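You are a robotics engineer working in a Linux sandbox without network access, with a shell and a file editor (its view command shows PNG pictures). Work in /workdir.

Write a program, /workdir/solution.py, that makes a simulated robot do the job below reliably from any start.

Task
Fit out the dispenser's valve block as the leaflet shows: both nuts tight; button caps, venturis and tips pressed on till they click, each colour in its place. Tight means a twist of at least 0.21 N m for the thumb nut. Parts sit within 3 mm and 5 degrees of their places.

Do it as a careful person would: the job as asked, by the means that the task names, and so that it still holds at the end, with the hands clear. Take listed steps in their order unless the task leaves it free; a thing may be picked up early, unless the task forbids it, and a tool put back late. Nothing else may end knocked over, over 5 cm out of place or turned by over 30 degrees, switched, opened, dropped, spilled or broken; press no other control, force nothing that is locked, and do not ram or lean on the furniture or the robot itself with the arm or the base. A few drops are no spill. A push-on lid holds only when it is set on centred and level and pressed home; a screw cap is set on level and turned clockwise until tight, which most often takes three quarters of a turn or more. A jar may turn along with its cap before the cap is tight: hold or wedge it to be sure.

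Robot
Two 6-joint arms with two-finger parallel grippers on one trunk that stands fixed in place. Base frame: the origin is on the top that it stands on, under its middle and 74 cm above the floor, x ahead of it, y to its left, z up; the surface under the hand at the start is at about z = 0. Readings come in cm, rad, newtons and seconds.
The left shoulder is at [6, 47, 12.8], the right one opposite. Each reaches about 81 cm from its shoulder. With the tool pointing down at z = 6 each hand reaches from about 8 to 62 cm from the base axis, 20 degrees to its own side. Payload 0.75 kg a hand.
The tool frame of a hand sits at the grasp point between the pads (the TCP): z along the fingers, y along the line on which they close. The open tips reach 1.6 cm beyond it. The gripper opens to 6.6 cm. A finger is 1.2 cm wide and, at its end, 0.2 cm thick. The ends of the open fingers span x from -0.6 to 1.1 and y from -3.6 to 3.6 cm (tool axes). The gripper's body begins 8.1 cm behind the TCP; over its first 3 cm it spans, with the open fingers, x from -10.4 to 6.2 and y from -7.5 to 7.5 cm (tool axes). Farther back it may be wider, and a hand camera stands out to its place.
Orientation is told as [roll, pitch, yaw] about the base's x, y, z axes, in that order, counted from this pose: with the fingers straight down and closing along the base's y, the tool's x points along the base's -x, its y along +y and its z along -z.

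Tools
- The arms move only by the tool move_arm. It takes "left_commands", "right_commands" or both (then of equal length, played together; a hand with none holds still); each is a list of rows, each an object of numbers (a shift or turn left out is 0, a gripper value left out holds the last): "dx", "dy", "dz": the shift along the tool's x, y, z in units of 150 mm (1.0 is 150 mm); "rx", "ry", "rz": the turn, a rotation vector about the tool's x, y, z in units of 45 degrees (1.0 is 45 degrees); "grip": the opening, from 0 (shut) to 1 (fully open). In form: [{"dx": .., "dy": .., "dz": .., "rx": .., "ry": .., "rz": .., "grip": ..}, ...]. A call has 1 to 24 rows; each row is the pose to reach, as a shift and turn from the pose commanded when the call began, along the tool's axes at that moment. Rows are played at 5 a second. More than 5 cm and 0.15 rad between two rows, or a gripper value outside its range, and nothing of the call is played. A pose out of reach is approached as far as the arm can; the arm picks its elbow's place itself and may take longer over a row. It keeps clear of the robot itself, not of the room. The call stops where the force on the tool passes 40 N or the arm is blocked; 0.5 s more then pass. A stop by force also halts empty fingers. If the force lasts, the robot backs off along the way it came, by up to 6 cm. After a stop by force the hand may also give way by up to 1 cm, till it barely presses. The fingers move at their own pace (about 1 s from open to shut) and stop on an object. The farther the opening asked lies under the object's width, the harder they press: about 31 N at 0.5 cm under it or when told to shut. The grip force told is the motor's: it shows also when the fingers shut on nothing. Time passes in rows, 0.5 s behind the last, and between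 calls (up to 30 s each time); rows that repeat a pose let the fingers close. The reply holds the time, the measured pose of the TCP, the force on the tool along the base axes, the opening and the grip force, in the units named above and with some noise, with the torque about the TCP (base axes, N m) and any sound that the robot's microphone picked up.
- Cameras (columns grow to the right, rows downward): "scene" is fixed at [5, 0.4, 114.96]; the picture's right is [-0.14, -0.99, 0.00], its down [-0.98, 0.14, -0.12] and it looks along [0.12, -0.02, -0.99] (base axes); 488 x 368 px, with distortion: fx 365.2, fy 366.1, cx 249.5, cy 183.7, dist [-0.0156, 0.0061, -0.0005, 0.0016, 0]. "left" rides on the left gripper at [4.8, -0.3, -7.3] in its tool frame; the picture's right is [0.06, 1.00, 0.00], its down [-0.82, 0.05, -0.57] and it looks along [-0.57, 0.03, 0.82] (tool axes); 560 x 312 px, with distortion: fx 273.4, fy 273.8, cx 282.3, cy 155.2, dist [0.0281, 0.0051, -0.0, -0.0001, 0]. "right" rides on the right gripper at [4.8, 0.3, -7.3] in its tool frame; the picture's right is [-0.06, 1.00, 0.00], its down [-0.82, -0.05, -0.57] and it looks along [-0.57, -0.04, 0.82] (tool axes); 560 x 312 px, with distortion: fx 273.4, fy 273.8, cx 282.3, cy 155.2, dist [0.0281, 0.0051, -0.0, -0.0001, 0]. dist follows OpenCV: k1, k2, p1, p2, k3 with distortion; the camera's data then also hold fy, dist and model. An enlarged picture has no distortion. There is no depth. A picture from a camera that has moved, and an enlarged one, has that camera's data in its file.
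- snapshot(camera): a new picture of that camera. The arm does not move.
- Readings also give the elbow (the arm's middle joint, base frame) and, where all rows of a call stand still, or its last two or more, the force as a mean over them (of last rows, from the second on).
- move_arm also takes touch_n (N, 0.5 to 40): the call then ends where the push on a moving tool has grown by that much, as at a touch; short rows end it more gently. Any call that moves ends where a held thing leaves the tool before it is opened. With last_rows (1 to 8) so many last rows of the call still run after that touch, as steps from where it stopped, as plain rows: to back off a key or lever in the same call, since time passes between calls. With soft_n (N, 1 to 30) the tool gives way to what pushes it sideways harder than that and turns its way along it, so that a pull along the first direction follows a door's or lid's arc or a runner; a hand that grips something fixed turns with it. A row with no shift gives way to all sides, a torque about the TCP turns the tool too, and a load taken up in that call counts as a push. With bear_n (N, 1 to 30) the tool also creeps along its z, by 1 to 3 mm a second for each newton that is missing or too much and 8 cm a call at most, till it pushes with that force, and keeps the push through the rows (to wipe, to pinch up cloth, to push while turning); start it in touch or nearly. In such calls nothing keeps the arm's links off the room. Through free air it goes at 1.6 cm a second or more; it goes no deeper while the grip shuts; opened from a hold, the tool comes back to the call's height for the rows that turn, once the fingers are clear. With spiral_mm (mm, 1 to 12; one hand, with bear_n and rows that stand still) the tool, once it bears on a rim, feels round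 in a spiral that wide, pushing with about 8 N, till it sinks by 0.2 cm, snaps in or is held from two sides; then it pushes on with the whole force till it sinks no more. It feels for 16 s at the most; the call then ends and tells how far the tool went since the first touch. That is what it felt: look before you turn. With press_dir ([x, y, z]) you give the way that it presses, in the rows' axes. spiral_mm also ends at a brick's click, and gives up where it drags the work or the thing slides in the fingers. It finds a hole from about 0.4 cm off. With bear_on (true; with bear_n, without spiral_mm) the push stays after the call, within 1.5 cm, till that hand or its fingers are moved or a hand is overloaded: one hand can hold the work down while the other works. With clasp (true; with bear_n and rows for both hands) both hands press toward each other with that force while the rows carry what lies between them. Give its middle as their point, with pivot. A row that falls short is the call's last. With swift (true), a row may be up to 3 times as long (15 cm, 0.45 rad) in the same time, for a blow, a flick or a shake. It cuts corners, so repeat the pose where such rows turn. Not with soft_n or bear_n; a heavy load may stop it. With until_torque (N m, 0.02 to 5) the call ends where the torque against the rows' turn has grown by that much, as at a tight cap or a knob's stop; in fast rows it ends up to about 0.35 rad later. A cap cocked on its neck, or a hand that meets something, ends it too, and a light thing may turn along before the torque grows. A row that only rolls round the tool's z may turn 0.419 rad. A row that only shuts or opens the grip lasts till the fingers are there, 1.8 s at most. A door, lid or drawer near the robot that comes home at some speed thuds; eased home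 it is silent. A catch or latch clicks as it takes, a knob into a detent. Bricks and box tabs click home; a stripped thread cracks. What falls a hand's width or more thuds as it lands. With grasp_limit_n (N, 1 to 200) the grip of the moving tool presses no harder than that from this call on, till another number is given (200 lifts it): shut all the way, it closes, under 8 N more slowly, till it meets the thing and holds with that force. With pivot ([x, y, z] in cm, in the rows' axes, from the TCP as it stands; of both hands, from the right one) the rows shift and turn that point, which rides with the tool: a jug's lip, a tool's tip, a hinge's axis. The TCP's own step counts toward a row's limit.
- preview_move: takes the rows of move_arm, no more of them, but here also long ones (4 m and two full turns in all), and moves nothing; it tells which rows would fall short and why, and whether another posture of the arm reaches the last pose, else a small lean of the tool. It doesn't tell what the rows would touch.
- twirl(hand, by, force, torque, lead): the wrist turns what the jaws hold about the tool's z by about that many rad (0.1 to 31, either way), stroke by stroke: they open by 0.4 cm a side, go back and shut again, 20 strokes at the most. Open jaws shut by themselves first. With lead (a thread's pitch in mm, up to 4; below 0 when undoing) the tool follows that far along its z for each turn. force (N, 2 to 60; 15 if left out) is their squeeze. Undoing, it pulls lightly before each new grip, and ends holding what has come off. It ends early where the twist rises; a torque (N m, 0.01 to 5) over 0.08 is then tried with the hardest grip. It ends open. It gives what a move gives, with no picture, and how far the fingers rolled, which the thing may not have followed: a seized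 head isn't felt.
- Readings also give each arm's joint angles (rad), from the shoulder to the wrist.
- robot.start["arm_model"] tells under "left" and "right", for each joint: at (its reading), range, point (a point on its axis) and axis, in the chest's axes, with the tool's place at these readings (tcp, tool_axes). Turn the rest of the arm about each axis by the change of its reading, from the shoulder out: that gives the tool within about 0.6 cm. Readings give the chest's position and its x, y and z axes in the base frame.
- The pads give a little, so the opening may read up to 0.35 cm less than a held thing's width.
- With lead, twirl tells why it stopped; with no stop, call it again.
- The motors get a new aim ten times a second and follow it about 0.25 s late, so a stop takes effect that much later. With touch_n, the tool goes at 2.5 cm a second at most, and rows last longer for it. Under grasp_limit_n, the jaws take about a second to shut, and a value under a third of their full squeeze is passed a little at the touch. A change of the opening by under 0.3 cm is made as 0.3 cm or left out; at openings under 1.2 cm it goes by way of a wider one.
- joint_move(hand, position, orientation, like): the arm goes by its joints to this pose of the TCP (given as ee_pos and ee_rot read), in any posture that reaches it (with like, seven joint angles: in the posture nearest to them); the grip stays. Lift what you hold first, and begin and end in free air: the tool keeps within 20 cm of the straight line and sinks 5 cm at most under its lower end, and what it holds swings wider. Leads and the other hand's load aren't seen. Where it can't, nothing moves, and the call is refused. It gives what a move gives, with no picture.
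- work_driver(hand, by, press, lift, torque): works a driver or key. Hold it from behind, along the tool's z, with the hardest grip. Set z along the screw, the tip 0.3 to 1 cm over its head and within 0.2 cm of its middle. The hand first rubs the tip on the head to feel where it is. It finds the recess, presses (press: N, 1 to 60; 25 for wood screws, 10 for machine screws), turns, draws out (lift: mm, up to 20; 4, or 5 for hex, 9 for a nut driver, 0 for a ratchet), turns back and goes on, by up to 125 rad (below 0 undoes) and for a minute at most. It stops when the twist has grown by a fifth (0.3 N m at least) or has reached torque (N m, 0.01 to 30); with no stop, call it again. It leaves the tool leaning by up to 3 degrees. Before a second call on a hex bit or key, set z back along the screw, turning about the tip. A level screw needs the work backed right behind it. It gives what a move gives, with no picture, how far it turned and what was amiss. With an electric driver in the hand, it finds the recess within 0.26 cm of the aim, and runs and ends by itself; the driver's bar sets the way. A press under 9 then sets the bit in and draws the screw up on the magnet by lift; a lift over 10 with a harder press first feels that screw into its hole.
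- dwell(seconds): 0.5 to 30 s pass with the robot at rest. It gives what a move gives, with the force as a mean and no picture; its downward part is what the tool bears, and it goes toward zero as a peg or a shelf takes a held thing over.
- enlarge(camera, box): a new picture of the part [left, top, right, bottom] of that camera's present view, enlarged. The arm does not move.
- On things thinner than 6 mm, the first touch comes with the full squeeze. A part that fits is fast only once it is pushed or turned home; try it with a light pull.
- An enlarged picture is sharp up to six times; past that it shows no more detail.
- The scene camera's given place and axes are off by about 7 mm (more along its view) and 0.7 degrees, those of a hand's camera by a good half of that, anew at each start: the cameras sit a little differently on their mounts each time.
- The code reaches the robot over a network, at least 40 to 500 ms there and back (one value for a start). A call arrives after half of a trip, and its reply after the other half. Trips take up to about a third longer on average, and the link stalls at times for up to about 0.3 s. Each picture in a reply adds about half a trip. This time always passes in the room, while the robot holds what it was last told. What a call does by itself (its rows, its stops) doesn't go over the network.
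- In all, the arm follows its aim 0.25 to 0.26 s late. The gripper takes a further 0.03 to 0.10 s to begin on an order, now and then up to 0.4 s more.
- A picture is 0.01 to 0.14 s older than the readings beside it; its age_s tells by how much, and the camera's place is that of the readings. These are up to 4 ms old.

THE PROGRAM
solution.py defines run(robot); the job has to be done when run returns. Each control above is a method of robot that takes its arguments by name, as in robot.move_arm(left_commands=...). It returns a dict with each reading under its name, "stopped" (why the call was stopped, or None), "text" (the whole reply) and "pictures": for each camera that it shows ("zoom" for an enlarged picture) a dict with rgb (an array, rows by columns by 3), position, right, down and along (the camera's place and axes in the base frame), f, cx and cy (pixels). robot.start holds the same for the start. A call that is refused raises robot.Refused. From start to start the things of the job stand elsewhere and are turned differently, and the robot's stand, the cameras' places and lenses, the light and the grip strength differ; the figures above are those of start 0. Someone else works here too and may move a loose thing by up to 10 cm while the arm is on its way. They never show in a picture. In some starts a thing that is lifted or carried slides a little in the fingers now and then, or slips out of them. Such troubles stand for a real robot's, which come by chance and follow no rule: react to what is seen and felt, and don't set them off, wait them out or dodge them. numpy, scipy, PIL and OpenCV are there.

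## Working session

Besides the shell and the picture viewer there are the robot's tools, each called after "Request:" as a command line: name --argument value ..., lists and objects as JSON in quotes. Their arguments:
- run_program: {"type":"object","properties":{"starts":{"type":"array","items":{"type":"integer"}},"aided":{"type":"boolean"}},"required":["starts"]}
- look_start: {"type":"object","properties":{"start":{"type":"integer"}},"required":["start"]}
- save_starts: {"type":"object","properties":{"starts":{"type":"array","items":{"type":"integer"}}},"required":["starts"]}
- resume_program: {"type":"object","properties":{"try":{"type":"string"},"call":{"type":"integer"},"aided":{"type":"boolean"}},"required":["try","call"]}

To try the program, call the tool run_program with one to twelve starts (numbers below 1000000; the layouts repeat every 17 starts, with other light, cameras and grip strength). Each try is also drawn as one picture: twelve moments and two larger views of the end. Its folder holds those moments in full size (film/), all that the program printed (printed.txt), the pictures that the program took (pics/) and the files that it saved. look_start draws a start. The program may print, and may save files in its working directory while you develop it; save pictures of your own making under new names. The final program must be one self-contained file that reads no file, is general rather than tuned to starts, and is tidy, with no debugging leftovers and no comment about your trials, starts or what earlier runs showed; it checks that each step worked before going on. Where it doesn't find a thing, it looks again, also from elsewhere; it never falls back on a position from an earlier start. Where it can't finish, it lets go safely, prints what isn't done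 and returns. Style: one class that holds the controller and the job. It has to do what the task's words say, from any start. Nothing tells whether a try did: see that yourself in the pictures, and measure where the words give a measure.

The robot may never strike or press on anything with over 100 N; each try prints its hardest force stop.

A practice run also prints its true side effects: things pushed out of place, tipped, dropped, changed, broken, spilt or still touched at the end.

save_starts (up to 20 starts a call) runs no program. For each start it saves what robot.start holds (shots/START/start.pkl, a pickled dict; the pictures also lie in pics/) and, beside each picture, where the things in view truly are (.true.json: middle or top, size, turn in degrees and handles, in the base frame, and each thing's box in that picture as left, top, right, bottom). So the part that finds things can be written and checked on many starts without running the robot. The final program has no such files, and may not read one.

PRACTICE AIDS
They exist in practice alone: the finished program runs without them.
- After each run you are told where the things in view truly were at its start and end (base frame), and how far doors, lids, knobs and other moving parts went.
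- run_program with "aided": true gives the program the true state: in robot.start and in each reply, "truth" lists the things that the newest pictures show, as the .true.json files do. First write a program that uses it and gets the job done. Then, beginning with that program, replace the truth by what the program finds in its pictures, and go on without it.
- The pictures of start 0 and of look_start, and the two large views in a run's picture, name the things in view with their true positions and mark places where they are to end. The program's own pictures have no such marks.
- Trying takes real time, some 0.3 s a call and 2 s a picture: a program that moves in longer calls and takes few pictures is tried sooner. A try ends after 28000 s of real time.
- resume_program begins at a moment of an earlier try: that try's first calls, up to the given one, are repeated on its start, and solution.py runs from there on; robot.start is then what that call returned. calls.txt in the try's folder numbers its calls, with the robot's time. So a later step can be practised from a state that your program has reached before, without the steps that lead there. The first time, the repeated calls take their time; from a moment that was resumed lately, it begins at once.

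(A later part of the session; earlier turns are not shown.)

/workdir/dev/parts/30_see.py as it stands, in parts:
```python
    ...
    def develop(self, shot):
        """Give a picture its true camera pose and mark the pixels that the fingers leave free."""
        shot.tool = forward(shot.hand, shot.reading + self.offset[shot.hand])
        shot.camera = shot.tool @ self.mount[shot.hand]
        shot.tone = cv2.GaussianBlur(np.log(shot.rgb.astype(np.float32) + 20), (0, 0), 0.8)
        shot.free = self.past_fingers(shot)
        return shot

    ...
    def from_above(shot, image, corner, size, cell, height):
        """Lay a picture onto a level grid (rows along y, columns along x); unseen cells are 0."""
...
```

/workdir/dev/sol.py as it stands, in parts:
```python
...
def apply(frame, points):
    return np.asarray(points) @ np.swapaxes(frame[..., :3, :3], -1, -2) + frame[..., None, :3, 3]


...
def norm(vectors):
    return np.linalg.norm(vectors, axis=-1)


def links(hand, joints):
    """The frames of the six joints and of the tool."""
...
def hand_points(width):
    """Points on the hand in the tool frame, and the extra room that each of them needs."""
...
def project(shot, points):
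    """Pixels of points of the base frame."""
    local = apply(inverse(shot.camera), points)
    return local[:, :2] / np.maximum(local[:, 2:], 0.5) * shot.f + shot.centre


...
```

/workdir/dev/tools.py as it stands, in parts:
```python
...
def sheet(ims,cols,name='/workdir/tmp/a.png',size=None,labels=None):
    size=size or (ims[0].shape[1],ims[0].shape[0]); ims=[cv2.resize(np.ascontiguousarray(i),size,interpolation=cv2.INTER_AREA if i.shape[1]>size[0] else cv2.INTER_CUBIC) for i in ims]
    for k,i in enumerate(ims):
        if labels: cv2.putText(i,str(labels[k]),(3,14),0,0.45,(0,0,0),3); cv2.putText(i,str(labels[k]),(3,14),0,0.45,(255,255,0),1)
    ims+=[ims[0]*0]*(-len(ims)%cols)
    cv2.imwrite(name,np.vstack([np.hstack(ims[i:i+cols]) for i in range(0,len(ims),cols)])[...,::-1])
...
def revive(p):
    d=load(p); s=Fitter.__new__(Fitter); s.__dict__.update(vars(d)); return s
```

Request:
run_program --starts '[0,2,3,6,7,8,11,15]' --aided true

```text
start 0: the program ran to its end; ended at 303 s after 193 calls; force stops 0; side effects: none; picture: runs/014_start0/film.png
truly, at the start (base frame, cm): inlet strainer middle [12.5, 28.2, 1.4], turned -7.0 degrees; inlet strainer middle [45.1, 23.9, 1.4], turned -120.0 degrees; inlet strainer middle [18.3, 11.8, 1.4], turned -115.0 degrees; inlet strainer middle [23.0, 33.2, 1.4], turned 42.0 degrees; retaining plate middle [45.8, -5.1, 1.8], turned -91.0 degrees; venturi middle [38.1, 40.4, 1.2], turned 161.0 degrees; metering tip middle [25.1, -54.0, 0.8], turned -155.0 degrees; button cap middle [29.2, -43.4, 2.7], turned 95.0 degrees; venturi middle [35.3, 13.9, 1.2], turned 70.0 degrees; metering tip middle [39.7, -25.1, 0.8], turned -40.0 degrees; button cap middle [33.6, -27.2, 1.3], turned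 36.0 degrees; venturi middle [52.6, 19.2, 1.2], turned -79.0 degrees; metering tip middle [23.8, -27.8, 0.8], turned -49.0 degrees; button cap middle [29.2, -52.3, 0.9], turned 156.0 degrees; venturi middle [60.8, 25.3, 1.2], turned 63.0 degrees; metering tip middle [26.3, -46.9, 0.8], turned -122.0 degrees
truly, at the end (base frame, cm): inlet strainer middle [12.5, 28.2, 1.4], turned -7.0 degrees; inlet strainer middle [45.1, 23.9, 1.4], turned -120.0 degrees; inlet strainer middle [18.3, 11.8, 1.4], turned -115.0 degrees; inlet strainer middle [23.0, 33.2, 1.4], turned 42.0 degrees; retaining plate middle [45.8, -5.1, 1.8], turned -91.0 degrees; venturi middle [38.1, 40.4, 1.2], turned 161.0 degrees; metering tip middle [25.1, -54.0, 0.8], turned -155.0 degrees; button cap middle [37.6, -42.4, 2.7], turned 93.0 degrees; venturi middle [35.3, 13.9, 1.2], turned 70.0 degrees; metering tip middle [39.7, -25.1, 0.8], turned -40.0 degrees; button cap middle [33.6, -27.2, 1.3], turned 36.0 degrees; venturi middle [52.6, 19.2, 1.2], turned -79.0 degrees; metering tip middle [23.8, -27.8, 0.8], turned -49.0 degrees; button cap middle [29.2, -52.3, 0.9], turned 156.0 degrees; venturi middle [60.8, 25.3, 1.2], turned 63.0 degrees; metering tip middle [26.3, -46.9, 0.8], turned -122.0 degrees
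0.74/755 0.71/605 
block [31.62 -6.71  3.91  0.    0.   -0.01]
[ 0.09  0.33 -0.13  0.54 -3.2  -0.17] [0.07 0.27 1.07 0.48 0.76 0.53]
[-0.63  0.47 -0.65  0.45 -0.45 -3.12] [ 0.44 -0.01  0.04  0.05 -0.   -0.16]
checkpoint cal call 53 t 100.4 real 80
left 11 143.2
right 10 184.9
done 302.7 191

start 2: the program ran to its end; ended at 367 s after 196 calls; force stops 0; side effects: none; picture: runs/014_start2/film.png
truly, at the start (base frame, cm): inlet strainer middle [20.0, 24.1, 1.4], turned 80.0 degrees; inlet strainer middle [16.8, 32.8, 1.4], turned -110.0 degrees; inlet strainer middle [25.8, 43.6, 1.4], turned 122.0 degrees; inlet strainer middle [38.0, 17.8, 1.4], turned 5.0 degrees; retaining plate middle [44.5, 3.5, 1.8], turned -90.0 degrees; venturi middle [50.7, 19.5, 1.2], turned -149.0 degrees; metering tip middle [49.2, -32.8, 0.7], turned 30.0 degrees; button cap middle [36.9, -15.9, 0.9], turned -108.0 degrees; venturi middle [27.4, 35.7, 1.2], turned 170.0 degrees; metering tip middle [25.0, -36.1, 0.7], turned -72.0 degrees; button cap middle [36.6, -46.5, 0.9], turned 38.0 degrees; venturi middle [49.9, 28.7, 1.2], turned -135.0 degrees; metering tip middle [53.3, -23.7, 0.7], turned -22.0 degrees; button cap middle [49.0, -22.4, 0.9], turned -132.0 degrees; venturi middle [59.9, 31.7, 1.2], turned 43.0 degrees; metering tip middle [49.6, -9.7, 0.7], turned -15.0 degrees
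truly, at the end (base frame, cm): inlet strainer middle [20.0, 24.1, 1.4], turned 80.0 degrees; inlet strainer middle [16.8, 32.8, 1.4], turned -110.0 degrees; inlet strainer middle [25.8, 43.6, 1.4], turned 122.0 degrees; inlet strainer middle [38.0, 17.8, 1.4], turned 5.0 degrees; retaining plate middle [44.5, 3.5, 1.8], turned -90.0 degrees; venturi middle [50.7, 19.5, 1.2], turned -149.0 degrees; metering tip middle [49.2, -32.8, 0.7], turned 30.0 degrees; button cap middle [36.9, -15.9, 0.9], turned -108.0 degrees; venturi middle [27.4, 35.7, 1.2], turned 170.0 degrees; metering tip middle [25.0, -36.1, 0.7], turned -72.0 degrees; button cap middle [36.6, -46.5, 0.9], turned 38.0 degrees; venturi middle [49.9, 28.7, 1.2], turned -135.0 degrees; metering tip middle [53.3, -23.7, 0.7], turned -22.0 degrees; button cap middle [49.0, -22.4, 0.9], turned -132.0 degrees; venturi middle [59.9, 31.7, 1.2], turned 43.0 degrees; metering tip middle [49.6, -9.7, 0.7], turned -15.0 degrees

block [30.84  3.48  3.98  0.    0.    0.  ]
[-0.9  -0.23  0.11  2.36  0.21 -1.64] [ 0.27 -0.28 -0.54 -0.2   0.14  0.13]
[-0.11 -0.22  0.25  0.54 -0.53  0.15] [ 0.16 -0.25 -0.44 -0.05  0.13  0.08]
checkpoint cal call 52 t 106.8 real 79
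left 13 159.8
right 14 216.8
no view metering tip [ 53.3 -23.7   0.7]
no view metering tip [ 53.3 -23.7   0.7]
no view metering tip [49.6 -9.7  0.7]
no view venturi [59.9 31.7  1.2]
done 365.9 208

start 3: the program crashed; ended at 283 s after 181 calls; force stops 0; side effects: none; picture: runs/014_start3/film.png
truly, at the start (base frame, cm): inlet strainer middle [28.3, 46.0, 1.4], turned -28.0 degrees; inlet strainer middle [45.2, 32.4, 1.4], turned -33.0 degrees; inlet strainer middle [33.6, 13.2, 1.4], turned -168.0 degrees; retaining plate middle [44.5, -6.5, 1.8], turned -90.0 degrees; venturi middle [45.5, 45.2, 1.2], turned -110.0 degrees; metering tip middle [48.2, -41.0, 0.8], turned -159.0 degrees; button cap middle [26.4, -44.2, 0.9], turned -78.0 degrees; venturi middle [55.1, 22.4, 1.2], turned 40.0 degrees; metering tip middle [37.7, -7.6, 0.7], turned -140.0 degrees; button cap middle [40.8, -54.6, 0.9], turned -90.0 degrees; venturi middle [16.1, 28.1, 1.2], turned 120.0 degrees; metering tip middle [35.9, -53.0, 0.8], turned -78.0 degrees; button cap middle [29.5, -54.0, 0.9], turned -39.0 degrees; venturi middle [15.0, 36.2, 1.2], turned -156.0 degrees; metering tip middle [24.5, -27.9, 0.7], turned -71.0 degrees; button cap middle [48.2, -49.1, 0.9], turned -178.0 degrees
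truly, at the end (base frame, cm): inlet strainer middle [28.3, 46.0, 1.4], turned -28.0 degrees; inlet strainer middle [45.2, 32.4, 1.4], turned -33.0 degrees; inlet strainer middle [33.6, 13.2, 1.4], turned -168.0 degrees; inlet strainer middle [23.3, 17.7, 1.4], turned 47.0 degrees; retaining plate middle [44.5, -6.5, 1.8], turned -90.0 degrees; venturi middle [45.5, 45.2, 1.2], turned -110.0 degrees; metering tip middle [48.2, -41.0, 0.8], turned -159.0 degrees; button cap middle [26.4, -44.2, 0.9], turned -78.0 degrees; venturi middle [55.1, 22.4, 1.2], turned 40.0 degrees; metering tip middle [37.7, -7.6, 0.7], turned -140.0 degrees; button cap middle [40.8, -54.6, 0.9], turned -90.0 degrees; venturi middle [16.1, 28.1, 1.2], turned 120.0 degrees; metering tip middle [35.9, -53.0, 0.8], turned -78.0 degrees; button cap middle [29.5, -54.0, 0.9], turned -39.0 degrees; venturi middle [15.0, 36.2, 1.2], turned -156.0 degrees; metering tip middle [24.5, -27.9, 0.7], turned -71.0 degrees

block [31.16 -6.11  3.86  0.    0.    0.01]
[ 0.07  0.2   0.38 -1.78 -0.32 -0.84] [-0.04  0.09 -0.06  0.15  0.1   0.1 ]
[ 0.6  -0.06  0.33  0.32 -2.86  2.36] [ 0.09 -0.09  0.01  0.53 -0.16 -0.04]
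checkpoint cal call 53 t 98.2 real 75
left 12 142.1
right 11 185.2
PLAY 178 time: 282.4
left_ee_pos: [15.34, 35.26, 8.35]
left_ee_rot: [-0.181, 0.471, -1.873]
left_contact_force: [1.9, -2.1, -0.2]
left_moment: [0.08, 0.0, 0.0]
left_width: 6.61
left_gripper_force: 0.1
left_joint angles: [1.127, -0.222, 0.0, 2.416, -0.173, 1.424, -0.635]
left_elbow: [5.7, 47.71, 43.38]
left h
Traceback (most recent call last):
  File "solution.py", line 36, in run
    s.tag=(t['name'],c,k); s.travel(h,T,True); sh=s.shoot(h)
                           ~~~~~~~~^^^^^^^^^^
  File "/workdir/dev/sol.py", line 423, in travel
    return self.follow(hand, self.timed(hand, self.route(hand, backward(hand, tool))), exact)
           ~~~~~~~~~~~^^^^^^^^^^^^^^^^^^^^^^^^^^^^^^^^^^^^^^^^^^^^^^^^^^^^^^^^^^^^^^^^^^^^^^^
  File "/workdir/dev/sol.py", line 370, in follow
    return self.play(hand, np.vstack([lead] + [lead[-1]] * 2 * exact + [rest[-1]]))
           ~~~~~~~~~^^^^^^^^^^^^^^^^^^^^^^^^^^^^^^^^^^^^^^^^^^^^^^^^^^^^^^^^^^^^^^^
  File "/workdir/dev/dbg.py", line 21, in play
    ok=Fitter.play(s,hand,c,*a,**k); s.log.append((hand,np.array(c),q0,s.joints(hand)-s.offset[hand],t0,s.reply['time']))
  File "/workdir/dev/sol.py", line 354, in play
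    self.call('move_arm', **{hand + '_commands': rows})
    ~~~~~~~~~^^^^^^^^^^^^^^^^^^^^^^^^^^^^^^^^^^^^^^^^^^
  File "/workdir/dev/dbg.py", line 15, in call
    return Fitter.call(s,name,**k)
           ~~~~~~~~~~~^^^^^^^^^^^^
  File "/workdir/dev/sol.py", line 273, in call
    self.reply = {**self.reply, **getattr(self.robot, name)(**arguments)}
                                  ~~~~~~~~~~~~~~~~~~~~~~~~~^^^^^^^^^^^^^
Refused: row 1 steps farther than a row can; nothing moved

start 6: the program crashed; ended at 205 s after 124 calls; force stops 0; side effects: none; picture: runs/014_start6/film.png
truly, at the start (base frame, cm): inlet strainer middle [16.5, 38.4, 1.4], turned -18.0 degrees; inlet strainer middle [41.9, 28.4, 1.4], turned 167.0 degrees; inlet strainer middle [34.7, 12.3, 1.4], turned -51.0 degrees; inlet strainer middle [35.4, 18.4, 1.4], turned 154.0 degrees; retaining plate middle [42.1, -1.9, 1.8], turned -95.0 degrees; venturi middle [29.5, 19.5, 1.2], turned -9.0 degrees; metering tip middle [20.6, -42.1, 0.7], turned -44.0 degrees; button cap middle [28.5, -48.2, 0.9], turned 44.0 degrees; venturi middle [40.3, 22.9, 1.2], turned 163.0 degrees; metering tip middle [32.3, 7.4, 0.8], turned -165.0 degrees; button cap middle [42.7, -42.7, 0.9], turned 25.0 degrees; venturi middle [9.2, 28.6, 1.2], turned -171.0 degrees; metering tip middle [43.0, -26.7, 0.8], turned -75.0 degrees; button cap middle [19.5, -26.9, 0.9], turned 16.0 degrees; venturi middle [48.8, 25.0, 1.2], turned 55.0 degrees; metering tip middle [32.6, -17.1, 0.8], turned -47.0 degrees
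truly, at the end (base frame, cm): inlet strainer middle [16.5, 38.4, 1.4], turned -18.0 degrees; inlet strainer middle [41.9, 28.4, 1.4], turned 167.0 degrees; inlet strainer middle [34.7, 12.3, 1.4], turned -51.0 degrees; inlet strainer middle [35.4, 18.4, 1.4], turned 154.0 degrees; retaining plate middle [42.1, -1.9, 1.8], turned -95.0 degrees; venturi middle [29.5, 19.5, 1.2], turned -9.0 degrees; metering tip middle [20.6, -42.1, 0.7], turned -44.0 degrees; button cap middle [28.5, -48.2, 0.9], turned 44.0 degrees; venturi middle [40.3, 22.9, 1.2], turned 163.0 degrees; metering tip middle [32.3, 7.4, 0.8], turned -165.0 degrees; button cap middle [42.7, -42.7, 0.9], turned 25.0 degrees; venturi middle [9.2, 28.6, 1.2], turned -171.0 degrees; metering tip middle [43.0, -26.7, 0.8], turned -75.0 degrees; button cap middle [19.5, -26.9, 0.9], turned 16.0 degrees; venturi middle [48.8, 25.0, 1.2], turned 55.0 degrees; metering tip middle [32.6, -17.1, 0.8], turned -47.0 degrees

block [25.95 -1.55  3.94  0.    0.   -0.  ]
[-0.42 -0.03  0.35  1.66 -1.09 -1.52] [-0.4  -0.31  0.17 -0.12 -0.06  0.06]
[-1.19 -0.15  0.4   2.49  0.06 -2.1 ] [ 0.08 -0.08  0.38  0.1  -0.24 -0.26]
checkpoint cal call 52 t 93.8 real 76
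left 12 136.5
right 12 183.7
PLAY 121 time: 204.8
left_ee_pos: [26.79, 46.47, 22.22]
left_ee_rot: [0.031, 0.01, 0.019]
left_contact_force: [-0.4, 0.1, 0.7]
left_moment: [-0.02, 0.01, 0.01]
left_width: 6.6
left_gripper_force: 0.1
left_joint angles: [0.056, -0.492, 0.0, 2.059, -0.031, 1.588, 0.073]
left_elbow: [-2.9, 47.48, 42.11]
right_e
Traceback (most recent call last):
  File "solution.py", line 36, in run
    s.tag=(t['name'],c,k); s.travel(h,T,True); sh=s.shoot(h)
                           ~~~~~~~~^^^^^^^^^^
  File "/workdir/dev/sol.py", line 423, in travel
    return self.follow(hand, self.timed(hand, self.route(hand, backward(hand, tool))), exact)
           ~~~~~~~~~~~^^^^^^^^^^^^^^^^^^^^^^^^^^^^^^^^^^^^^^^^^^^^^^^^^^^^^^^^^^^^^^^^^^^^^^^
  File "/workdir/dev/sol.py", line 370, in follow
    return self.play(hand, np.vstack([lead] + [lead[-1]] * 2 * exact + [rest[-1]]))
           ~~~~~~~~~^^^^^^^^^^^^^^^^^^^^^^^^^^^^^^^^^^^^^^^^^^^^^^^^^^^^^^^^^^^^^^^
  File "/workdir/dev/dbg.py", line 21, in play
    ok=Fitter.play(s,hand,c,*a,**k); s.log.append((hand,np.array(c),q0,s.joints(hand)-s.offset[hand],t0,s.reply['time']))
  File "/workdir/dev/sol.py", line 354, in play
    self.call('move_arm', **{hand + '_commands': rows})
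    ~~~~~~~~~^^^^^^^^^^^^^^^^^^^^^^^^^^^^^^^^^^^^^^^^^^
  File "/workdir/dev/dbg.py", line 15, in call
    return Fitter.call(s,name,**k)
           ~~~~~~~~~~~^^^^^^^^^^^^
  File "/workdir/dev/sol.py", line 273, in call
    self.reply = {**self.reply, **getattr(self.robot, name)(**arguments)}
                                  ~~~~~~~~~~~~~~~~~~~~~~~~~^^^^^^^^^^^^^
Refused: row 1 steps farther than a row can; nothing moved

start 7: the program ran to its end; ended at 334 s after 214 calls; force stops 0; side effects: none; picture: runs/014_start7/film.png
truly, at the start (base frame, cm): inlet strainer middle [55.0, 33.2, 1.4], turned -21.0 degrees; inlet strainer middle [12.7, 34.0, 1.4], turned 76.0 degrees; inlet strainer middle [27.8, 27.5, 1.4], turned 142.0 degrees; retaining plate middle [46.5, 1.7, 1.8], turned -82.0 degrees; venturi middle [22.1, 21.3, 1.2], turned -3.0 degrees; metering tip middle [36.6, -9.5, 0.7], turned 179.0 degrees; button cap middle [46.1, -19.7, 0.9], turned -76.0 degrees; venturi middle [46.1, 38.3, 1.2], turned -12.0 degrees; metering tip middle [23.3, -28.0, 0.7], turned -147.0 degrees; button cap middle [32.4, -45.5, 1.3], turned 171.0 degrees; venturi middle [12.6, 21.3, 1.2], turned 105.0 degrees; metering tip middle [52.2, -27.3, 0.8], turned 12.0 degrees; button cap middle [39.8, -33.5, 2.7], turned -112.0 degrees; venturi middle [52.2, 44.4, 1.2], turned -3.0 degrees; metering tip middle [50.6, -22.9, 0.7], turned -7.0 degrees; button cap middle [25.6, -40.6, 0.9], turned -98.0 degrees
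truly, at the end (base frame, cm): inlet strainer middle [20.7, 51.2, 1.4], turned 28.0 degrees; inlet strainer middle [55.0, 33.2, 1.4], turned -21.0 degrees; inlet strainer middle [12.7, 34.0, 1.4], turned 76.0 degrees; inlet strainer middle [27.8, 27.5, 1.4], turned 142.0 degrees; retaining plate middle [46.5, 1.7, 1.8], turned -82.0 degrees; venturi middle [22.1, 21.3, 1.2], turned -3.0 degrees; metering tip middle [36.6, -9.5, 0.7], turned 179.0 degrees; button cap middle [46.1, -19.7, 0.9], turned -76.0 degrees; venturi middle [46.1, 38.3, 1.2], turned -12.0 degrees; metering tip middle [23.3, -28.0, 0.7], turned -147.0 degrees; button cap middle [32.4, -45.5, 1.3], turned 171.0 degrees; venturi middle [12.6, 21.3, 1.2], turned 105.0 degrees; metering tip middle [52.2, -27.3, 0.8], turned 12.0 degrees; button cap middle [39.8, -33.5, 2.7], turned -112.0 degrees; venturi middle [52.2, 44.4, 1.2], turned -3.0 degrees; metering tip middle [50.6, -22.9, 0.7], turned -7.0 degrees

block [30.45  3.58  3.96  0.    0.    0.01]
[-0.12  0.19 -0.27 -0.11  1.86  1.44] [ 0.09  0.36 -0.3  -0.12  0.21  0.09]
[ 0.87 -0.02 -0.11 -1.15  0.05 -1.9 ] [ 0.31  0.19 -0.3   0.   -0.19 -0.24]
checkpoint cal call 52 t 97.8 real 80
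left 15 152.7
right 14 207.9
done 333.9 209

start 8: the program crashed; ended at 169 s after 98 calls; force stops 1, the hardest at 52 N; side effects: none; picture: runs/014_start8/film.png
truly, at the start (base frame, cm): inlet strainer middle [21.2, 44.0, 1.4], turned 48.0 degrees; inlet strainer middle [7.6, 11.0, 1.4], turned -123.0 degrees; inlet strainer middle [30.5, 10.4, 1.4], turned -151.0 degrees; retaining plate middle [32.2, -11.2, 1.8], turned -85.0 degrees; venturi middle [15.6, 31.6, 1.2], turned 101.0 degrees; metering tip middle [19.6, -29.3, 0.7], turned -75.0 degrees; button cap middle [30.8, -44.2, 2.7], turned -23.0 degrees; venturi middle [44.0, 43.3, 1.2], turned -154.0 degrees; metering tip middle [36.6, -35.9, 0.8], turned -107.0 degrees; button cap middle [40.2, -25.3, 0.9], turned 3.0 degrees; venturi middle [39.0, 16.6, 1.2], turned -99.0 degrees; metering tip middle [12.0, -23.9, 0.8], turned 65.0 degrees; button cap middle [23.6, -27.1, 0.9], turned -13.0 degrees; venturi middle [1.6, 25.6, 1.2], turned 34.0 degrees; metering tip middle [38.4, -40.2, 0.8], turned -13.0 degrees; button cap middle [13.3, -36.3, 0.9], turned 157.0 degrees
truly, at the end (base frame, cm): inlet strainer middle [21.2, 44.0, 1.4], turned 48.0 degrees; inlet strainer middle [46.5, 33.0, 1.4], turned -30.0 degrees; inlet strainer middle [7.6, 11.0, 1.4], turned -123.0 degrees; inlet strainer middle [30.5, 10.4, 1.4], turned -151.0 degrees; retaining plate middle [32.2, -11.2, 1.8], turned -85.0 degrees; venturi middle [15.6, 31.6, 1.2], turned 101.0 degrees; metering tip middle [19.6, -29.3, 0.7], turned -75.0 degrees; button cap middle [30.8, -44.2, 2.7], turned -23.0 degrees; venturi middle [44.0, 43.3, 1.2], turned -154.0 degrees; metering tip middle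 [36.6, -35.9, 0.8], turned -107.0 degrees; button cap middle [40.2, -25.3, 0.9], turned 3.0 degrees; venturi middle [39.0, 16.6, 1.2], turned -99.0 degrees; metering tip middle [12.0, -23.9, 0.8], turned 65.0 degrees; button cap middle [23.6, -27.1, 0.9], turned -13.0 degrees; venturi middle [1.6, 25.6, 1.2], turned 34.0 degrees; metering tip middle [38.4, -40.2, 0.8], turned -13.0 degrees

block [21.43 -6.38  4.04  0.    0.    0.  ]
[-0.38 -0.39  0.22  0.47 -1.19  1.33] [-0.07  0.18  0.85 -0.21  0.13  0.05]
[ 0.4  -0.09 -0.35  0.4  -1.96  1.16] [-0.02  0.09 -0.69  0.11 -0.07 -0.  ]
checkpoint cal call 52 t 91.5 real 72
left 12 133.6
PLAY 97 time: 168.7
left_ee_pos: [26.78, 45.99, 21.99]
left_ee_rot: [0.009, 0.021, -0.028]
left_contact_force: [-1.2, -1.1, 0.5]
left_moment: [-0.01, 0.08, 0.02]
left_width: 6.59
left_gripper_force: 0.0
left_joint angles: [0.056, -0.487, 0.0, 2.063, -0.007, 1.588, 0.028]
left_elbow: [-2.7, 47.5, 42.1]
right
Traceback (most recent call last):
  File "solution.py", line 22, in run
    print(h,len(s.sweep(h,cells)),s.reply['time'])
                ~~~~~~~^^^^^^^^^
  File "/workdir/dev/sol.py", line 682, in sweep
    if tool is not None and self.travel(hand, tool, exact=True):
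                            ~~~~~~~~~~~^^^^^^^^^^^^^^^^^^^^^^^^
  File "/workdir/dev/sol.py", line 423, in travel
    return self.follow(hand, self.timed(hand, self.route(hand, backward(hand, tool))), exact)
           ~~~~~~~~~~~^^^^^^^^^^^^^^^^^^^^^^^^^^^^^^^^^^^^^^^^^^^^^^^^^^^^^^^^^^^^^^^^^^^^^^^
  File "/workdir/dev/sol.py", line 370, in follow
    return self.play(hand, np.vstack([lead] + [lead[-1]] * 2 * exact + [rest[-1]]))
           ~~~~~~~~~^^^^^^^^^^^^^^^^^^^^^^^^^^^^^^^^^^^^^^^^^^^^^^^^^^^^^^^^^^^^^^^
  File "/workdir/dev/dbg.py", line 21, in play
    ok=Fitter.play(s,hand,c,*a,**k); s.log.append((hand,np.array(c),q0,s.joints(hand)-s.offset[hand],t0,s.reply['time']))
  File "/workdir/dev/sol.py", line 354, in play
    self.call('move_arm', **{hand + '_commands': rows})
    ~~~~~~~~~^^^^^^^^^^^^^^^^^^^^^^^^^^^^^^^^^^^^^^^^^^
  File "/workdir/dev/dbg.py", line 15, in call
    return Fitter.call(s,name,**k)
           ~~~~~~~~~~~^^^^^^^^^^^^
  File "/workdir/dev/sol.py", line 273, in call
    self.reply = {**self.reply, **getattr(self.robot, name)(**arguments)}
                                  ~~~~~~~~~~~~~~~~~~~~~~~~~^^^^^^^^^^^^^
Refused: row 1 steps farther than a row can; nothing moved

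start 11: the program ran to its end; ended at 332 s after 203 calls; force stops 0; side effects: none; picture: runs/014_start11/film.png
truly, at the start (base frame, cm): inlet strainer middle [49.2, 15.5, 1.4], turned 60.0 degrees; inlet strainer middle [50.7, 30.5, 1.4], turned 55.0 degrees; inlet strainer middle [51.0, 10.1, 1.4], turned 93.0 degrees; inlet strainer middle [37.4, 12.3, 1.4], turned -37.0 degrees; retaining plate middle [43.2, -9.4, 1.8], turned -89.0 degrees; venturi middle [18.4, 17.4, 1.2], turned 171.0 degrees; metering tip middle [36.6, -18.3, 0.7], turned 174.0 degrees; button cap middle [25.7, -47.6, 0.9], turned 28.0 degrees; venturi middle [20.9, 25.1, 1.2], turned 4.0 degrees; metering tip middle [25.5, -41.7, 0.7], turned 174.0 degrees; button cap middle [41.6, -50.8, 1.3], turned 177.0 degrees; venturi middle [28.9, 14.2, 1.2], turned 163.0 degrees; metering tip middle [26.4, -38.1, 0.8], turned -78.0 degrees; button cap middle [50.3, -7.3, 0.9], turned -98.0 degrees; venturi middle [44.1, 10.8, 1.2], turned 2.0 degrees; button cap middle [50.6, -14.8, 0.9], turned 25.0 degrees
truly, at the end (base frame, cm): inlet strainer middle [49.2, 15.5, 1.4], turned 60.0 degrees; inlet strainer middle [50.7, 30.5, 1.4], turned 55.0 degrees; inlet strainer middle [51.0, 10.1, 1.4], turned 93.0 degrees; inlet strainer middle [37.4, 12.3, 1.4], turned -37.0 degrees; retaining plate middle [43.2, -9.4, 1.8], turned -89.0 degrees; venturi middle [18.4, 17.4, 1.2], turned 171.0 degrees; metering tip middle [36.6, -18.3, 0.7], turned 174.0 degrees; button cap middle [25.7, -47.6, 0.9], turned 28.0 degrees; venturi middle [20.9, 25.1, 1.2], turned 4.0 degrees; metering tip middle [25.5, -41.7, 0.7], turned 174.0 degrees; button cap middle [41.9, -60.1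, 1.3], turned 177.0 degrees; venturi middle [28.9, 14.2, 1.2], turned 163.0 degrees; metering tip middle [26.4, -38.1, 0.8], turned -78.0 degrees; button cap middle [50.3, -7.3, 0.9], turned -98.0 degrees; venturi middle [44.1, 10.8, 1.2], turned 2.0 degrees; metering tip middle [46.9, -44.3, 0.7], turned 15.0 degrees

block [30.6  -6.56  3.98  0.    0.   -0.01]
[ 0.35  0.02  0.13  0.09 -0.59  1.73] [ 0.14  0.45  0.67 -0.47  0.01 -0.07]
[-1.91 -0.53  0.75  3.83  1.27 -3.56] [ 0.34  0.3   0.29  0.32  0.09 -0.1 ]
checkpoint cal call 53 t 101.0 real 75
left 11 148.8
right 9 190.1
done 331.8 196

start 15: the program ran to its end; ended at 341 s after 209 calls; force stops 0; side effects: none; picture: runs/014_start15/film.png
truly, at the start (base frame, cm): inlet strainer middle [46.1, 31.0, 1.4], turned -72.0 degrees; inlet strainer middle [41.5, 48.6, 1.4], turned -16.0 degrees; inlet strainer middle [16.0, 36.3, 1.4], turned -163.0 degrees; inlet strainer middle [29.9, 47.7, 1.4], turned -11.0 degrees; retaining plate middle [43.3, -0.3, 1.8], turned -83.0 degrees; venturi middle [36.1, 42.4, 1.2], turned -174.0 degrees; metering tip middle [42.5, -49.3, 0.7], turned 3.0 degrees; button cap middle [25.6, -21.0, 0.9], turned -112.0 degrees; venturi middle [15.1, 24.4, 1.2], turned 31.0 degrees; metering tip middle [26.2, -31.7, 0.7], turned -125.0 degrees; button cap middle [37.3, -10.5, 0.9], turned 95.0 degrees; venturi middle [19.9, 16.9, 1.2], turned 83.0 degrees; metering tip middle [48.0, -22.4, 0.7], turned -137.0 degrees; button cap middle [40.1, -32.8, 2.7], turned -87.0 degrees; venturi middle [51.4, 33.4, 1.2], turned -82.0 degrees; button cap middle [32.3, -31.2, 2.7], turned -68.0 degrees
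truly, at the end (base frame, cm): inlet strainer middle [46.1, 31.0, 1.4], turned -72.0 degrees; inlet strainer middle [41.5, 48.6, 1.4], turned -16.0 degrees; inlet strainer middle [16.0, 36.3, 1.4], turned -163.0 degrees; inlet strainer middle [29.9, 47.7, 1.4], turned -11.0 degrees; retaining plate middle [43.3, -0.3, 1.8], turned -83.0 degrees; venturi middle [36.1, 42.4, 1.2], turned -174.0 degrees; metering tip middle [42.5, -49.3, 0.7], turned 3.0 degrees; button cap middle [25.6, -21.0, 0.9], turned -112.0 degrees; venturi middle [15.1, 24.4, 1.2], turned 31.0 degrees; metering tip middle [26.2, -31.7, 0.7], turned -125.0 degrees; button cap middle [37.3, -10.5, 0.9], turned 95.0 degrees; venturi middle [19.9, 16.9, 1.2], turned 83.0 degrees; metering tip middle [48.0, -22.4, 0.7], turned -137.0 degrees; button cap middle [40.1, -32.8, 2.7], turned -87.0 degrees; venturi middle [51.4, 33.4, 1.2], turned -82.0 degrees; metering tip middle [50.2, -28.7, 0.8], turned 51.0 degrees
0.72/833 0.73/743 0.74/557 
block [30.34 -1.35  3.99  0.    0.    0.01]
[-0.33 -0.1  -0.08  0.31  2.29 -0.08] [-0.05  0.12  0.03  0.41 -0.    0.01]
[ 0.22 -0.01 -0.15  0.52  0.81 -1.68] [ 0.12  0.24 -0.41 -0.06  0.23  0.09]
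checkpoint cal call 52 t 98.2 real 73
left 13 146.1
right 11 191.5
PLAY 172 time: 285.3
left_ee_pos: [19.19, 37.75, 6.57]
left_ee_rot: [-0.131, -0.091, -2.286]
left_contact_force: [2.0, -1.2, 0.0]
left_moment: [0.08, 0.08, -0.05]
left_width: 6.6
left_gripper_force: 0.2
left_joint angles: [0.532, -0.398, 0.0, 2.55, 0.07, 1.136, -1.794]
left_elbow: [0.69, 50.1, 42.8]
left han
done 340.6 201
```

```bash
cd /workdir; python - <<'E'
import sys; sys.path.insert(0,'/workdir/dev')
from tools import *
for st,t in ((3,282.4),(6,204.8),(8,168.7),(15,285.3)):
    s=revive(f'014_start{st}/D.pkl')
    for h,c,q0,q1,t0,t1 in s.log:
        if abs(t1-t)<0.11:
            k=np.argmin(norm(c-q1)); print(st,h,len(c),'from',q0,'to',c[-1],'got',q1,'row',k)
            for j in (k,min(k+1,len(c)-1),-1):
                L=links(h,c[j]); T=L[-1]; print('   tcp',T[:3,3].round(1),'wrist',L[3][:3,3].round(1),'mount',apply(T,[(-10.4,0,-11)])[0].round(1),'cam',apply(T,[(6,0,-8)])[0].round(1),'maxx',apply(T,hand_points(6.6)[0])[:,0].max().round(1))
E
grep -h -i "short\|stop" runs/014_start{3,6,8,15}/printed.txt | head; ls runs/014_start8/film | tail -3
```

```text
3 left 13 from [ 1.142 -0.224  2.417 -0.181  1.43  -0.593] to [ 0.658 -0.399  2.538  0.058  1.162 -1.956] got [ 1.128 -0.222  2.417 -0.173  1.423 -0.635] row 0
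   tcp [15.4 35.3  8.5] wrist [16.2 26.2 26.2] mount [12.9 21.4 13.8] cam [17.4 36.8 18.2] maxx 23.5
   tcp [15.6 35.5  8.2] wrist [17.  27.1 26.3] mount [12.6 22.  14.4] cam [18.4 37.3 17.7] maxx 23.8
   tcp [18.  36.4  6.9] wrist [21.2 35.3 26.6] mount [11.  30.3 18.9] cam [24.3 39.1 14.2] maxx 26.0
6 right 11 from [-0.184 -0.313  2.506  0.348  1.334  0.705] to [ 0.648 -0.383  2.531 -0.123  1.14   1.749] got [-0.139 -0.313  2.507  0.322  1.321  0.761] row 0
   tcp [ 20.9 -42.8   8.1] wrist [ 26.5 -49.7  26. ] mount [ 28.5 -54.7  13.4] cam [ 20.5 -40.9  17.9] maxx 30.7
   tcp [ 20.5 -42.4   7.7] wrist [ 26.5 -47.5  26. ] mount [ 28.4 -53.7  13.9] cam [ 20.2 -39.5  17.2] maxx 30.6
   tcp [ 20.6 -38.7   6.9] wrist [ 21.5 -35.2  26.5] mount [ 26.4 -45.7  19. ] cam [ 18.  -32.2  14. ] maxx 28.5
8 right 9 from [-0.204  0.426  1.293  0.87   1.27   2.181] to [-0.179  0.633  0.733  0.648  1.526  1.938] got [-0.202  0.551  1.009  0.736  1.459  2.116] row 2
   tcp [ 61.8 -43.8  22.3] wrist [ 55.5 -56.5  36.4] mount [ 52.6 -55.9  23. ] cam [ 62.5 -46.   32.1] maxx 66.8
   tcp [ 62.5 -44.3  22.8] wrist [ 56.4 -56.4  37.4] mount [ 54.2 -56.9  23.9] cam [ 62.9 -45.7  32.7] maxx 67.9
   tcp [ 63.3 -45.2  24.1] wrist [ 57.1 -56.3  39.5] mount [ 56.2 -58.4  26. ] cam [ 63.  -45.5  34.1] maxx 68.8
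15 left 15 from [ 0.892 -0.165  2.362 -0.084  1.428 -0.392] to [ 0.503 -0.422  2.56   0.087  1.113 -1.901] got [ 0.531 -0.398  2.551  0.071  1.135 -1.796] row 10
   tcp [19.4 37.7  6.7] wrist [22.2 37.7 26.5] mount [14.  30.1 18.6] cam [24.5 42.1 14. ] maxx 27.2
   tcp [19.5 37.8  6.6] wrist [22.1 38.2 26.4] mount [13.6 30.7 18.7] cam [24.8 42.2 13.9] maxx 27.1
   tcp [19.6 37.8  6.7] wrist [22.2 38.1 26.5] mount [13.7 30.6 18.7] cam [24.9 42.1 14. ] maxx 27.2
09_133s.png
10_157s.png
11_169s.png
```

```bash
cd /workdir; cat >> dev/tools.py <<'E'
def mosaic(s,shots,level=0,corner=(-10,-75),size=(475,750),cell=0.2):
    best=np.zeros(size[::-1]); out=np.zeros(size[::-1]+(3,),np.uint8); X,Y=np.meshgrid(np.arange(size[0])*cell+corner[0],np.arange(size[1])*cell+corner[1])
    for sh in shots:
        s.develop(sh); e=sh.camera[:3,3]; w=(s.from_above(sh,sh.free,corner,size,cell,level)>0.99)*e[2]/np.sqrt((X-e[0])**2+(Y-e[1])**2+e[2]**2)
        m=w>best; best[m]=w[m]; out[m]=s.from_above(sh,sh.rgb,corner,size,cell,level)[m]
    return np.ascontiguousarray(out.transpose(1,0,2)[::-1,::-1])
E
python - <<'E'
import sys; sys.path.insert(0,'/workdir/dev')
from tools import *
ims=[]
for st in (8,0,6,11,15):
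    s=revive(f'014_start{st}/D.pkl'); im=mosaic(s,[x for x in s.shots if x.tag=='survey'])
    for x in (0,20,40,60,80): cv2.putText(im,str(x),(2,int(474-(x+10)*5)),0,0.4,(255,255,0)); im[int(474-(x+10)*5),::6]=(255,255,0)
    for y in (-60,60): im[::6,int(749-(y+75)*5)]=(255,255,0)
    ims.append(im)
ims.append(cv2.imread('runs/014_start8/film/11_169s.png')[...,::-1])
sheet(ims,2,size=(750,475))
E
```

```text
(no output)
```

View /workdir/tmp/a.png

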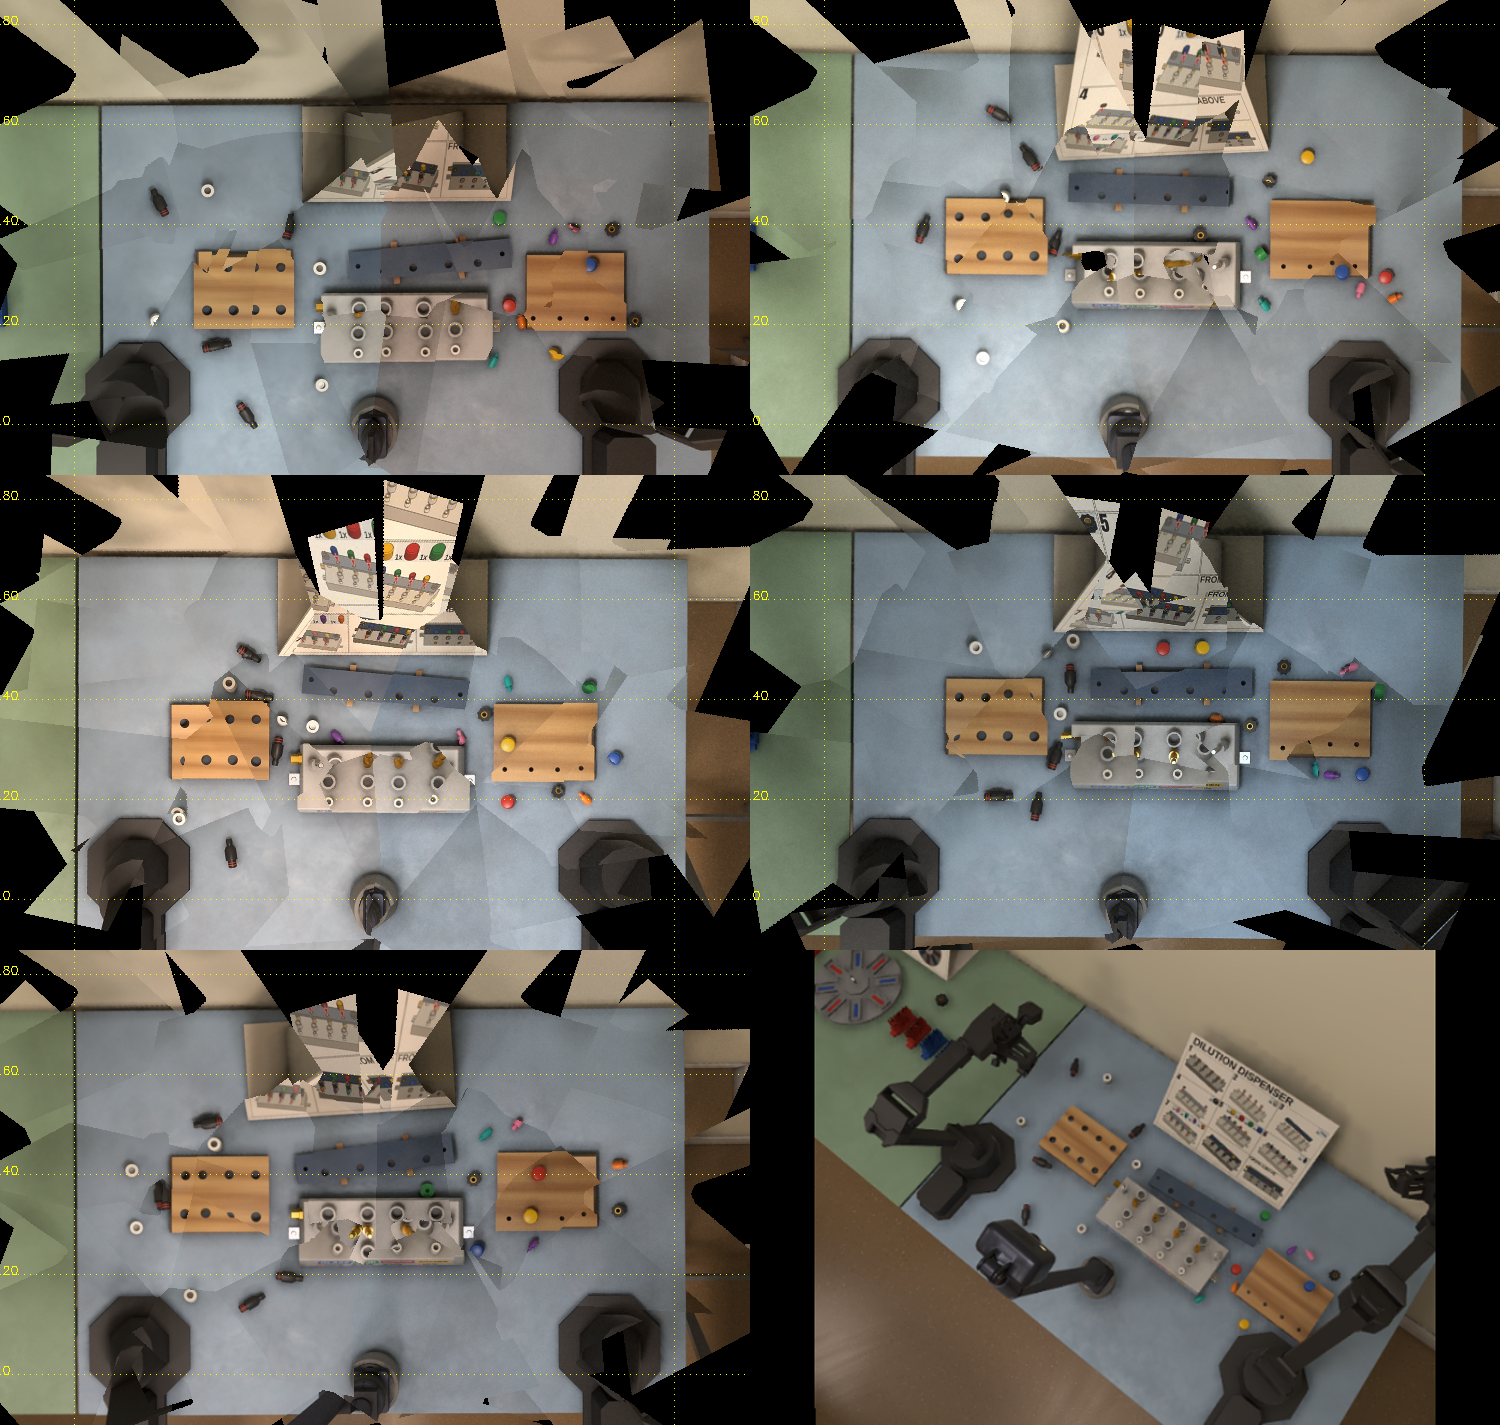

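```bash
cd /workdir
python - <<'E'
import sys; sys.path.insert(0,'/workdir/dev')
from tools import *
C={}
for st in (0,2,3,6,7,11,15):
    s=revive(f'014_start{st}/D.pkl')
    for sh in s.shots:
        if isinstance(sh.tag,tuple) and sh.f>400:
            s.develop(sh); u=project(sh,sh.tag[1][None])[0]
            C.setdefault(sh.tag[0],[]).append((st,sh,u))
def crop(sh,u,r): return cv2.getRectSubPix(sh.rgb,(2*r,2*r),tuple(map(float,u)))
ims=[];lab=[]
for name,r,idx in (('venturi',125,(0,1,2,3,10,11,20,21)),('metering tip',80,(0,1,2,3,16,17,24,25)),('inlet strainer',80,(0,1,2,3,10,11,20,21)),('thumb nut',80,(0,1,2,3,6,7,10,11))):
    for i in idx:
        st,sh,u=C[name][i%len(C[name])]; ims.append(crop(sh,u,r)); lab.append(st)
cs=C['button cap']; sel=[c for c in cs if abs(c[1].tag[1][2]-1.3)<.05][:4]+[c for c in cs if c[0]==15][:12]
for st,sh,u in sel: ims.append(crop(sh,u,80)); lab.append(st)
sheet(ims,8,size=(220,220),labels=lab)
E
```

```text
Traceback (most recent call last):
  File "<stdin>", line 14, in <module>
KeyError: 'thumb nut'
```

View /workdir/tmp/a.png

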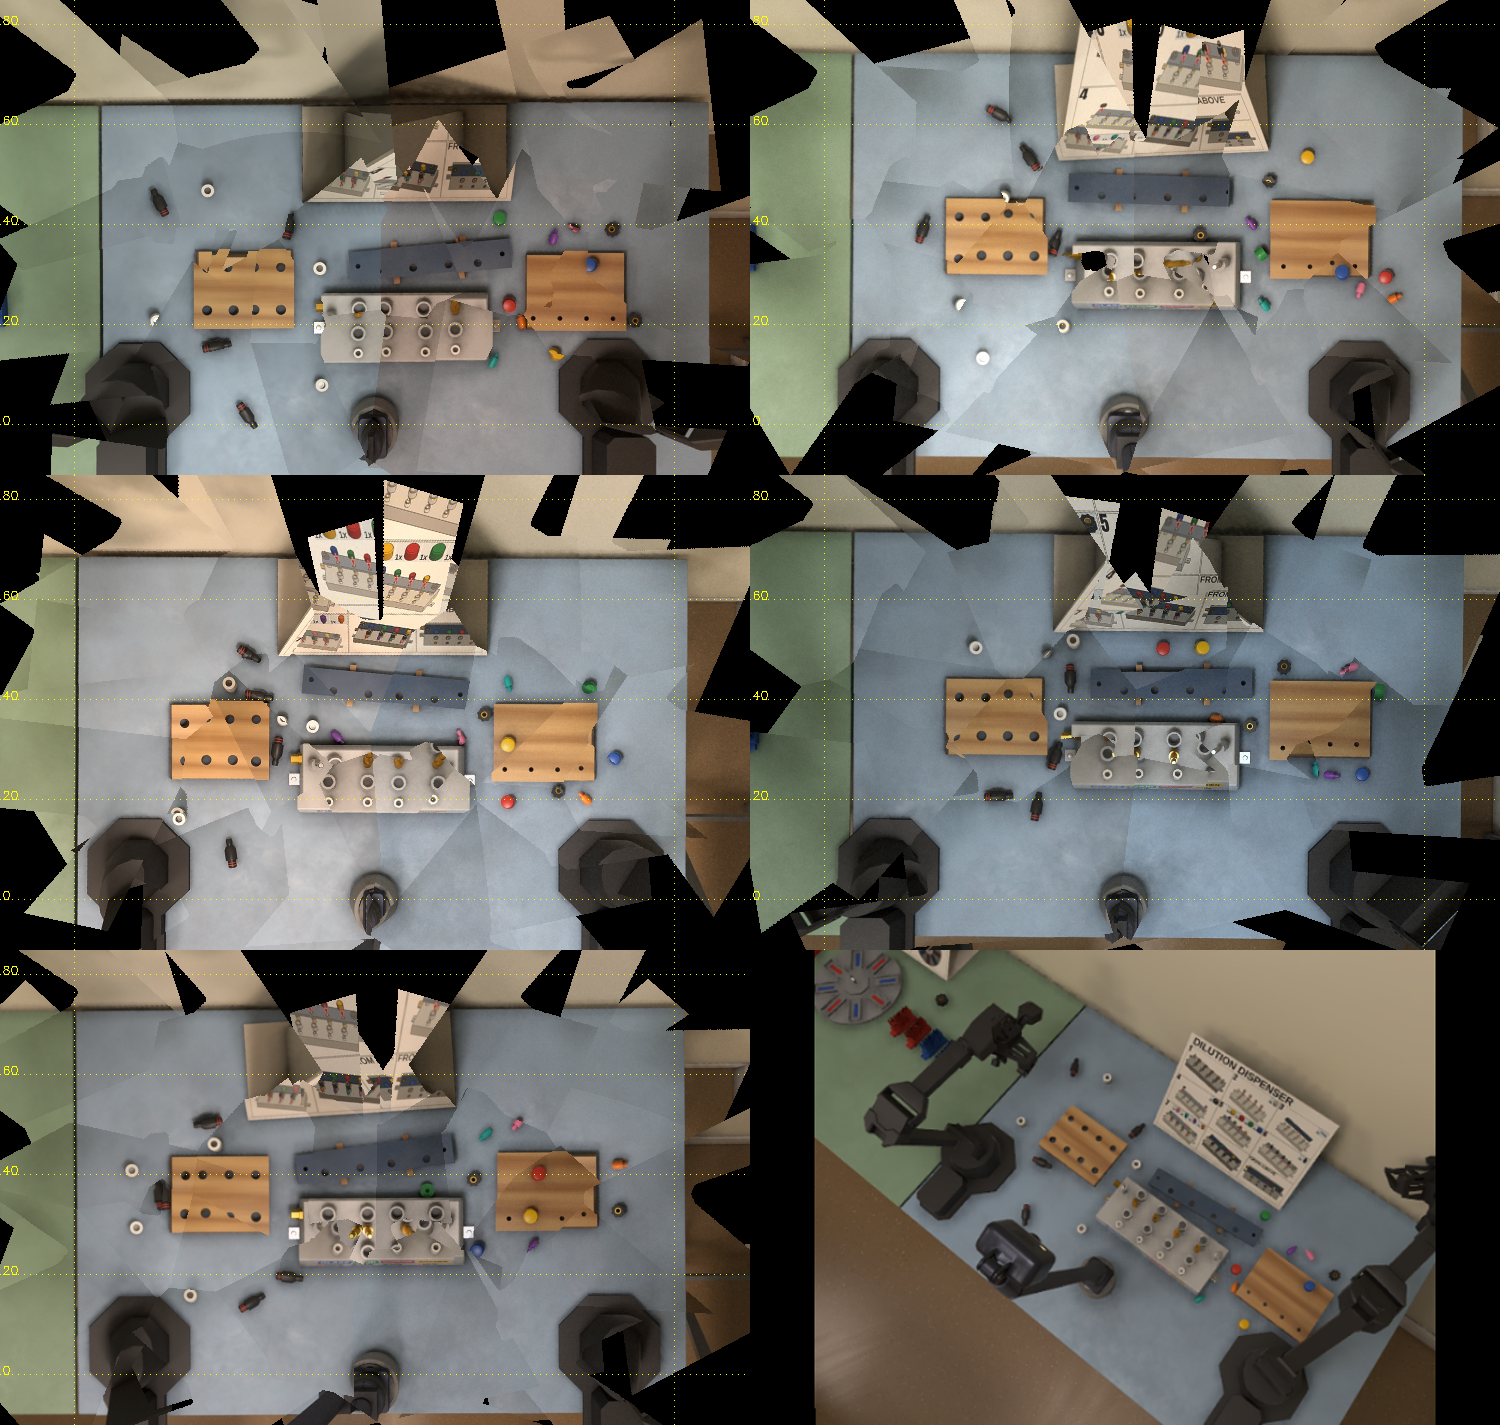

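```bash
cd /workdir; cat >> dev/tools.py <<'E'
def crop(sh,u,r): return cv2.getRectSubPix(sh.rgb,(2*r,2*r),tuple(map(float,u)))
def closeups(sts=(0,2,3,6,7,11,15)):
    C={}
    for st in sts:
        s=revive(f'014_start{st}/D.pkl')
        for sh in s.shots:
            if isinstance(sh.tag,tuple) and sh.f>400:
                s.develop(sh); C.setdefault(sh.tag[0],[]).append((st,sh,project(sh,sh.tag[1][None])[0]))
    return C
E
rm tmp/a.png; python - <<'E'
import sys; sys.path.insert(0,'/workdir/dev')
from tools import *
C=closeups()
ims=[];lab=[]
for name,r,idx in (('venturi',125,(0,1,2,3,10,11,20,21)),('metering tip',80,(0,1,2,3,16,17,24,25)),('inlet strainer',80,(0,1,2,3,10,11,20,21))):
    for i in idx:
        st,sh,u=C[name][i%len(C[name])]; ims.append(crop(sh,u,r)); lab.append(st)
cs=C['button cap']; sel=[c for c in cs if abs(c[1].tag[1][2]-1.3)<.05][:4]+[c for c in cs if c[0]==15][:4]
for st,sh,u in sel: ims.append(crop(sh,u,80)); lab.append(st)
sheet(ims,8,size=(220,220),labels=lab)
E
```

```text
(no output)
```

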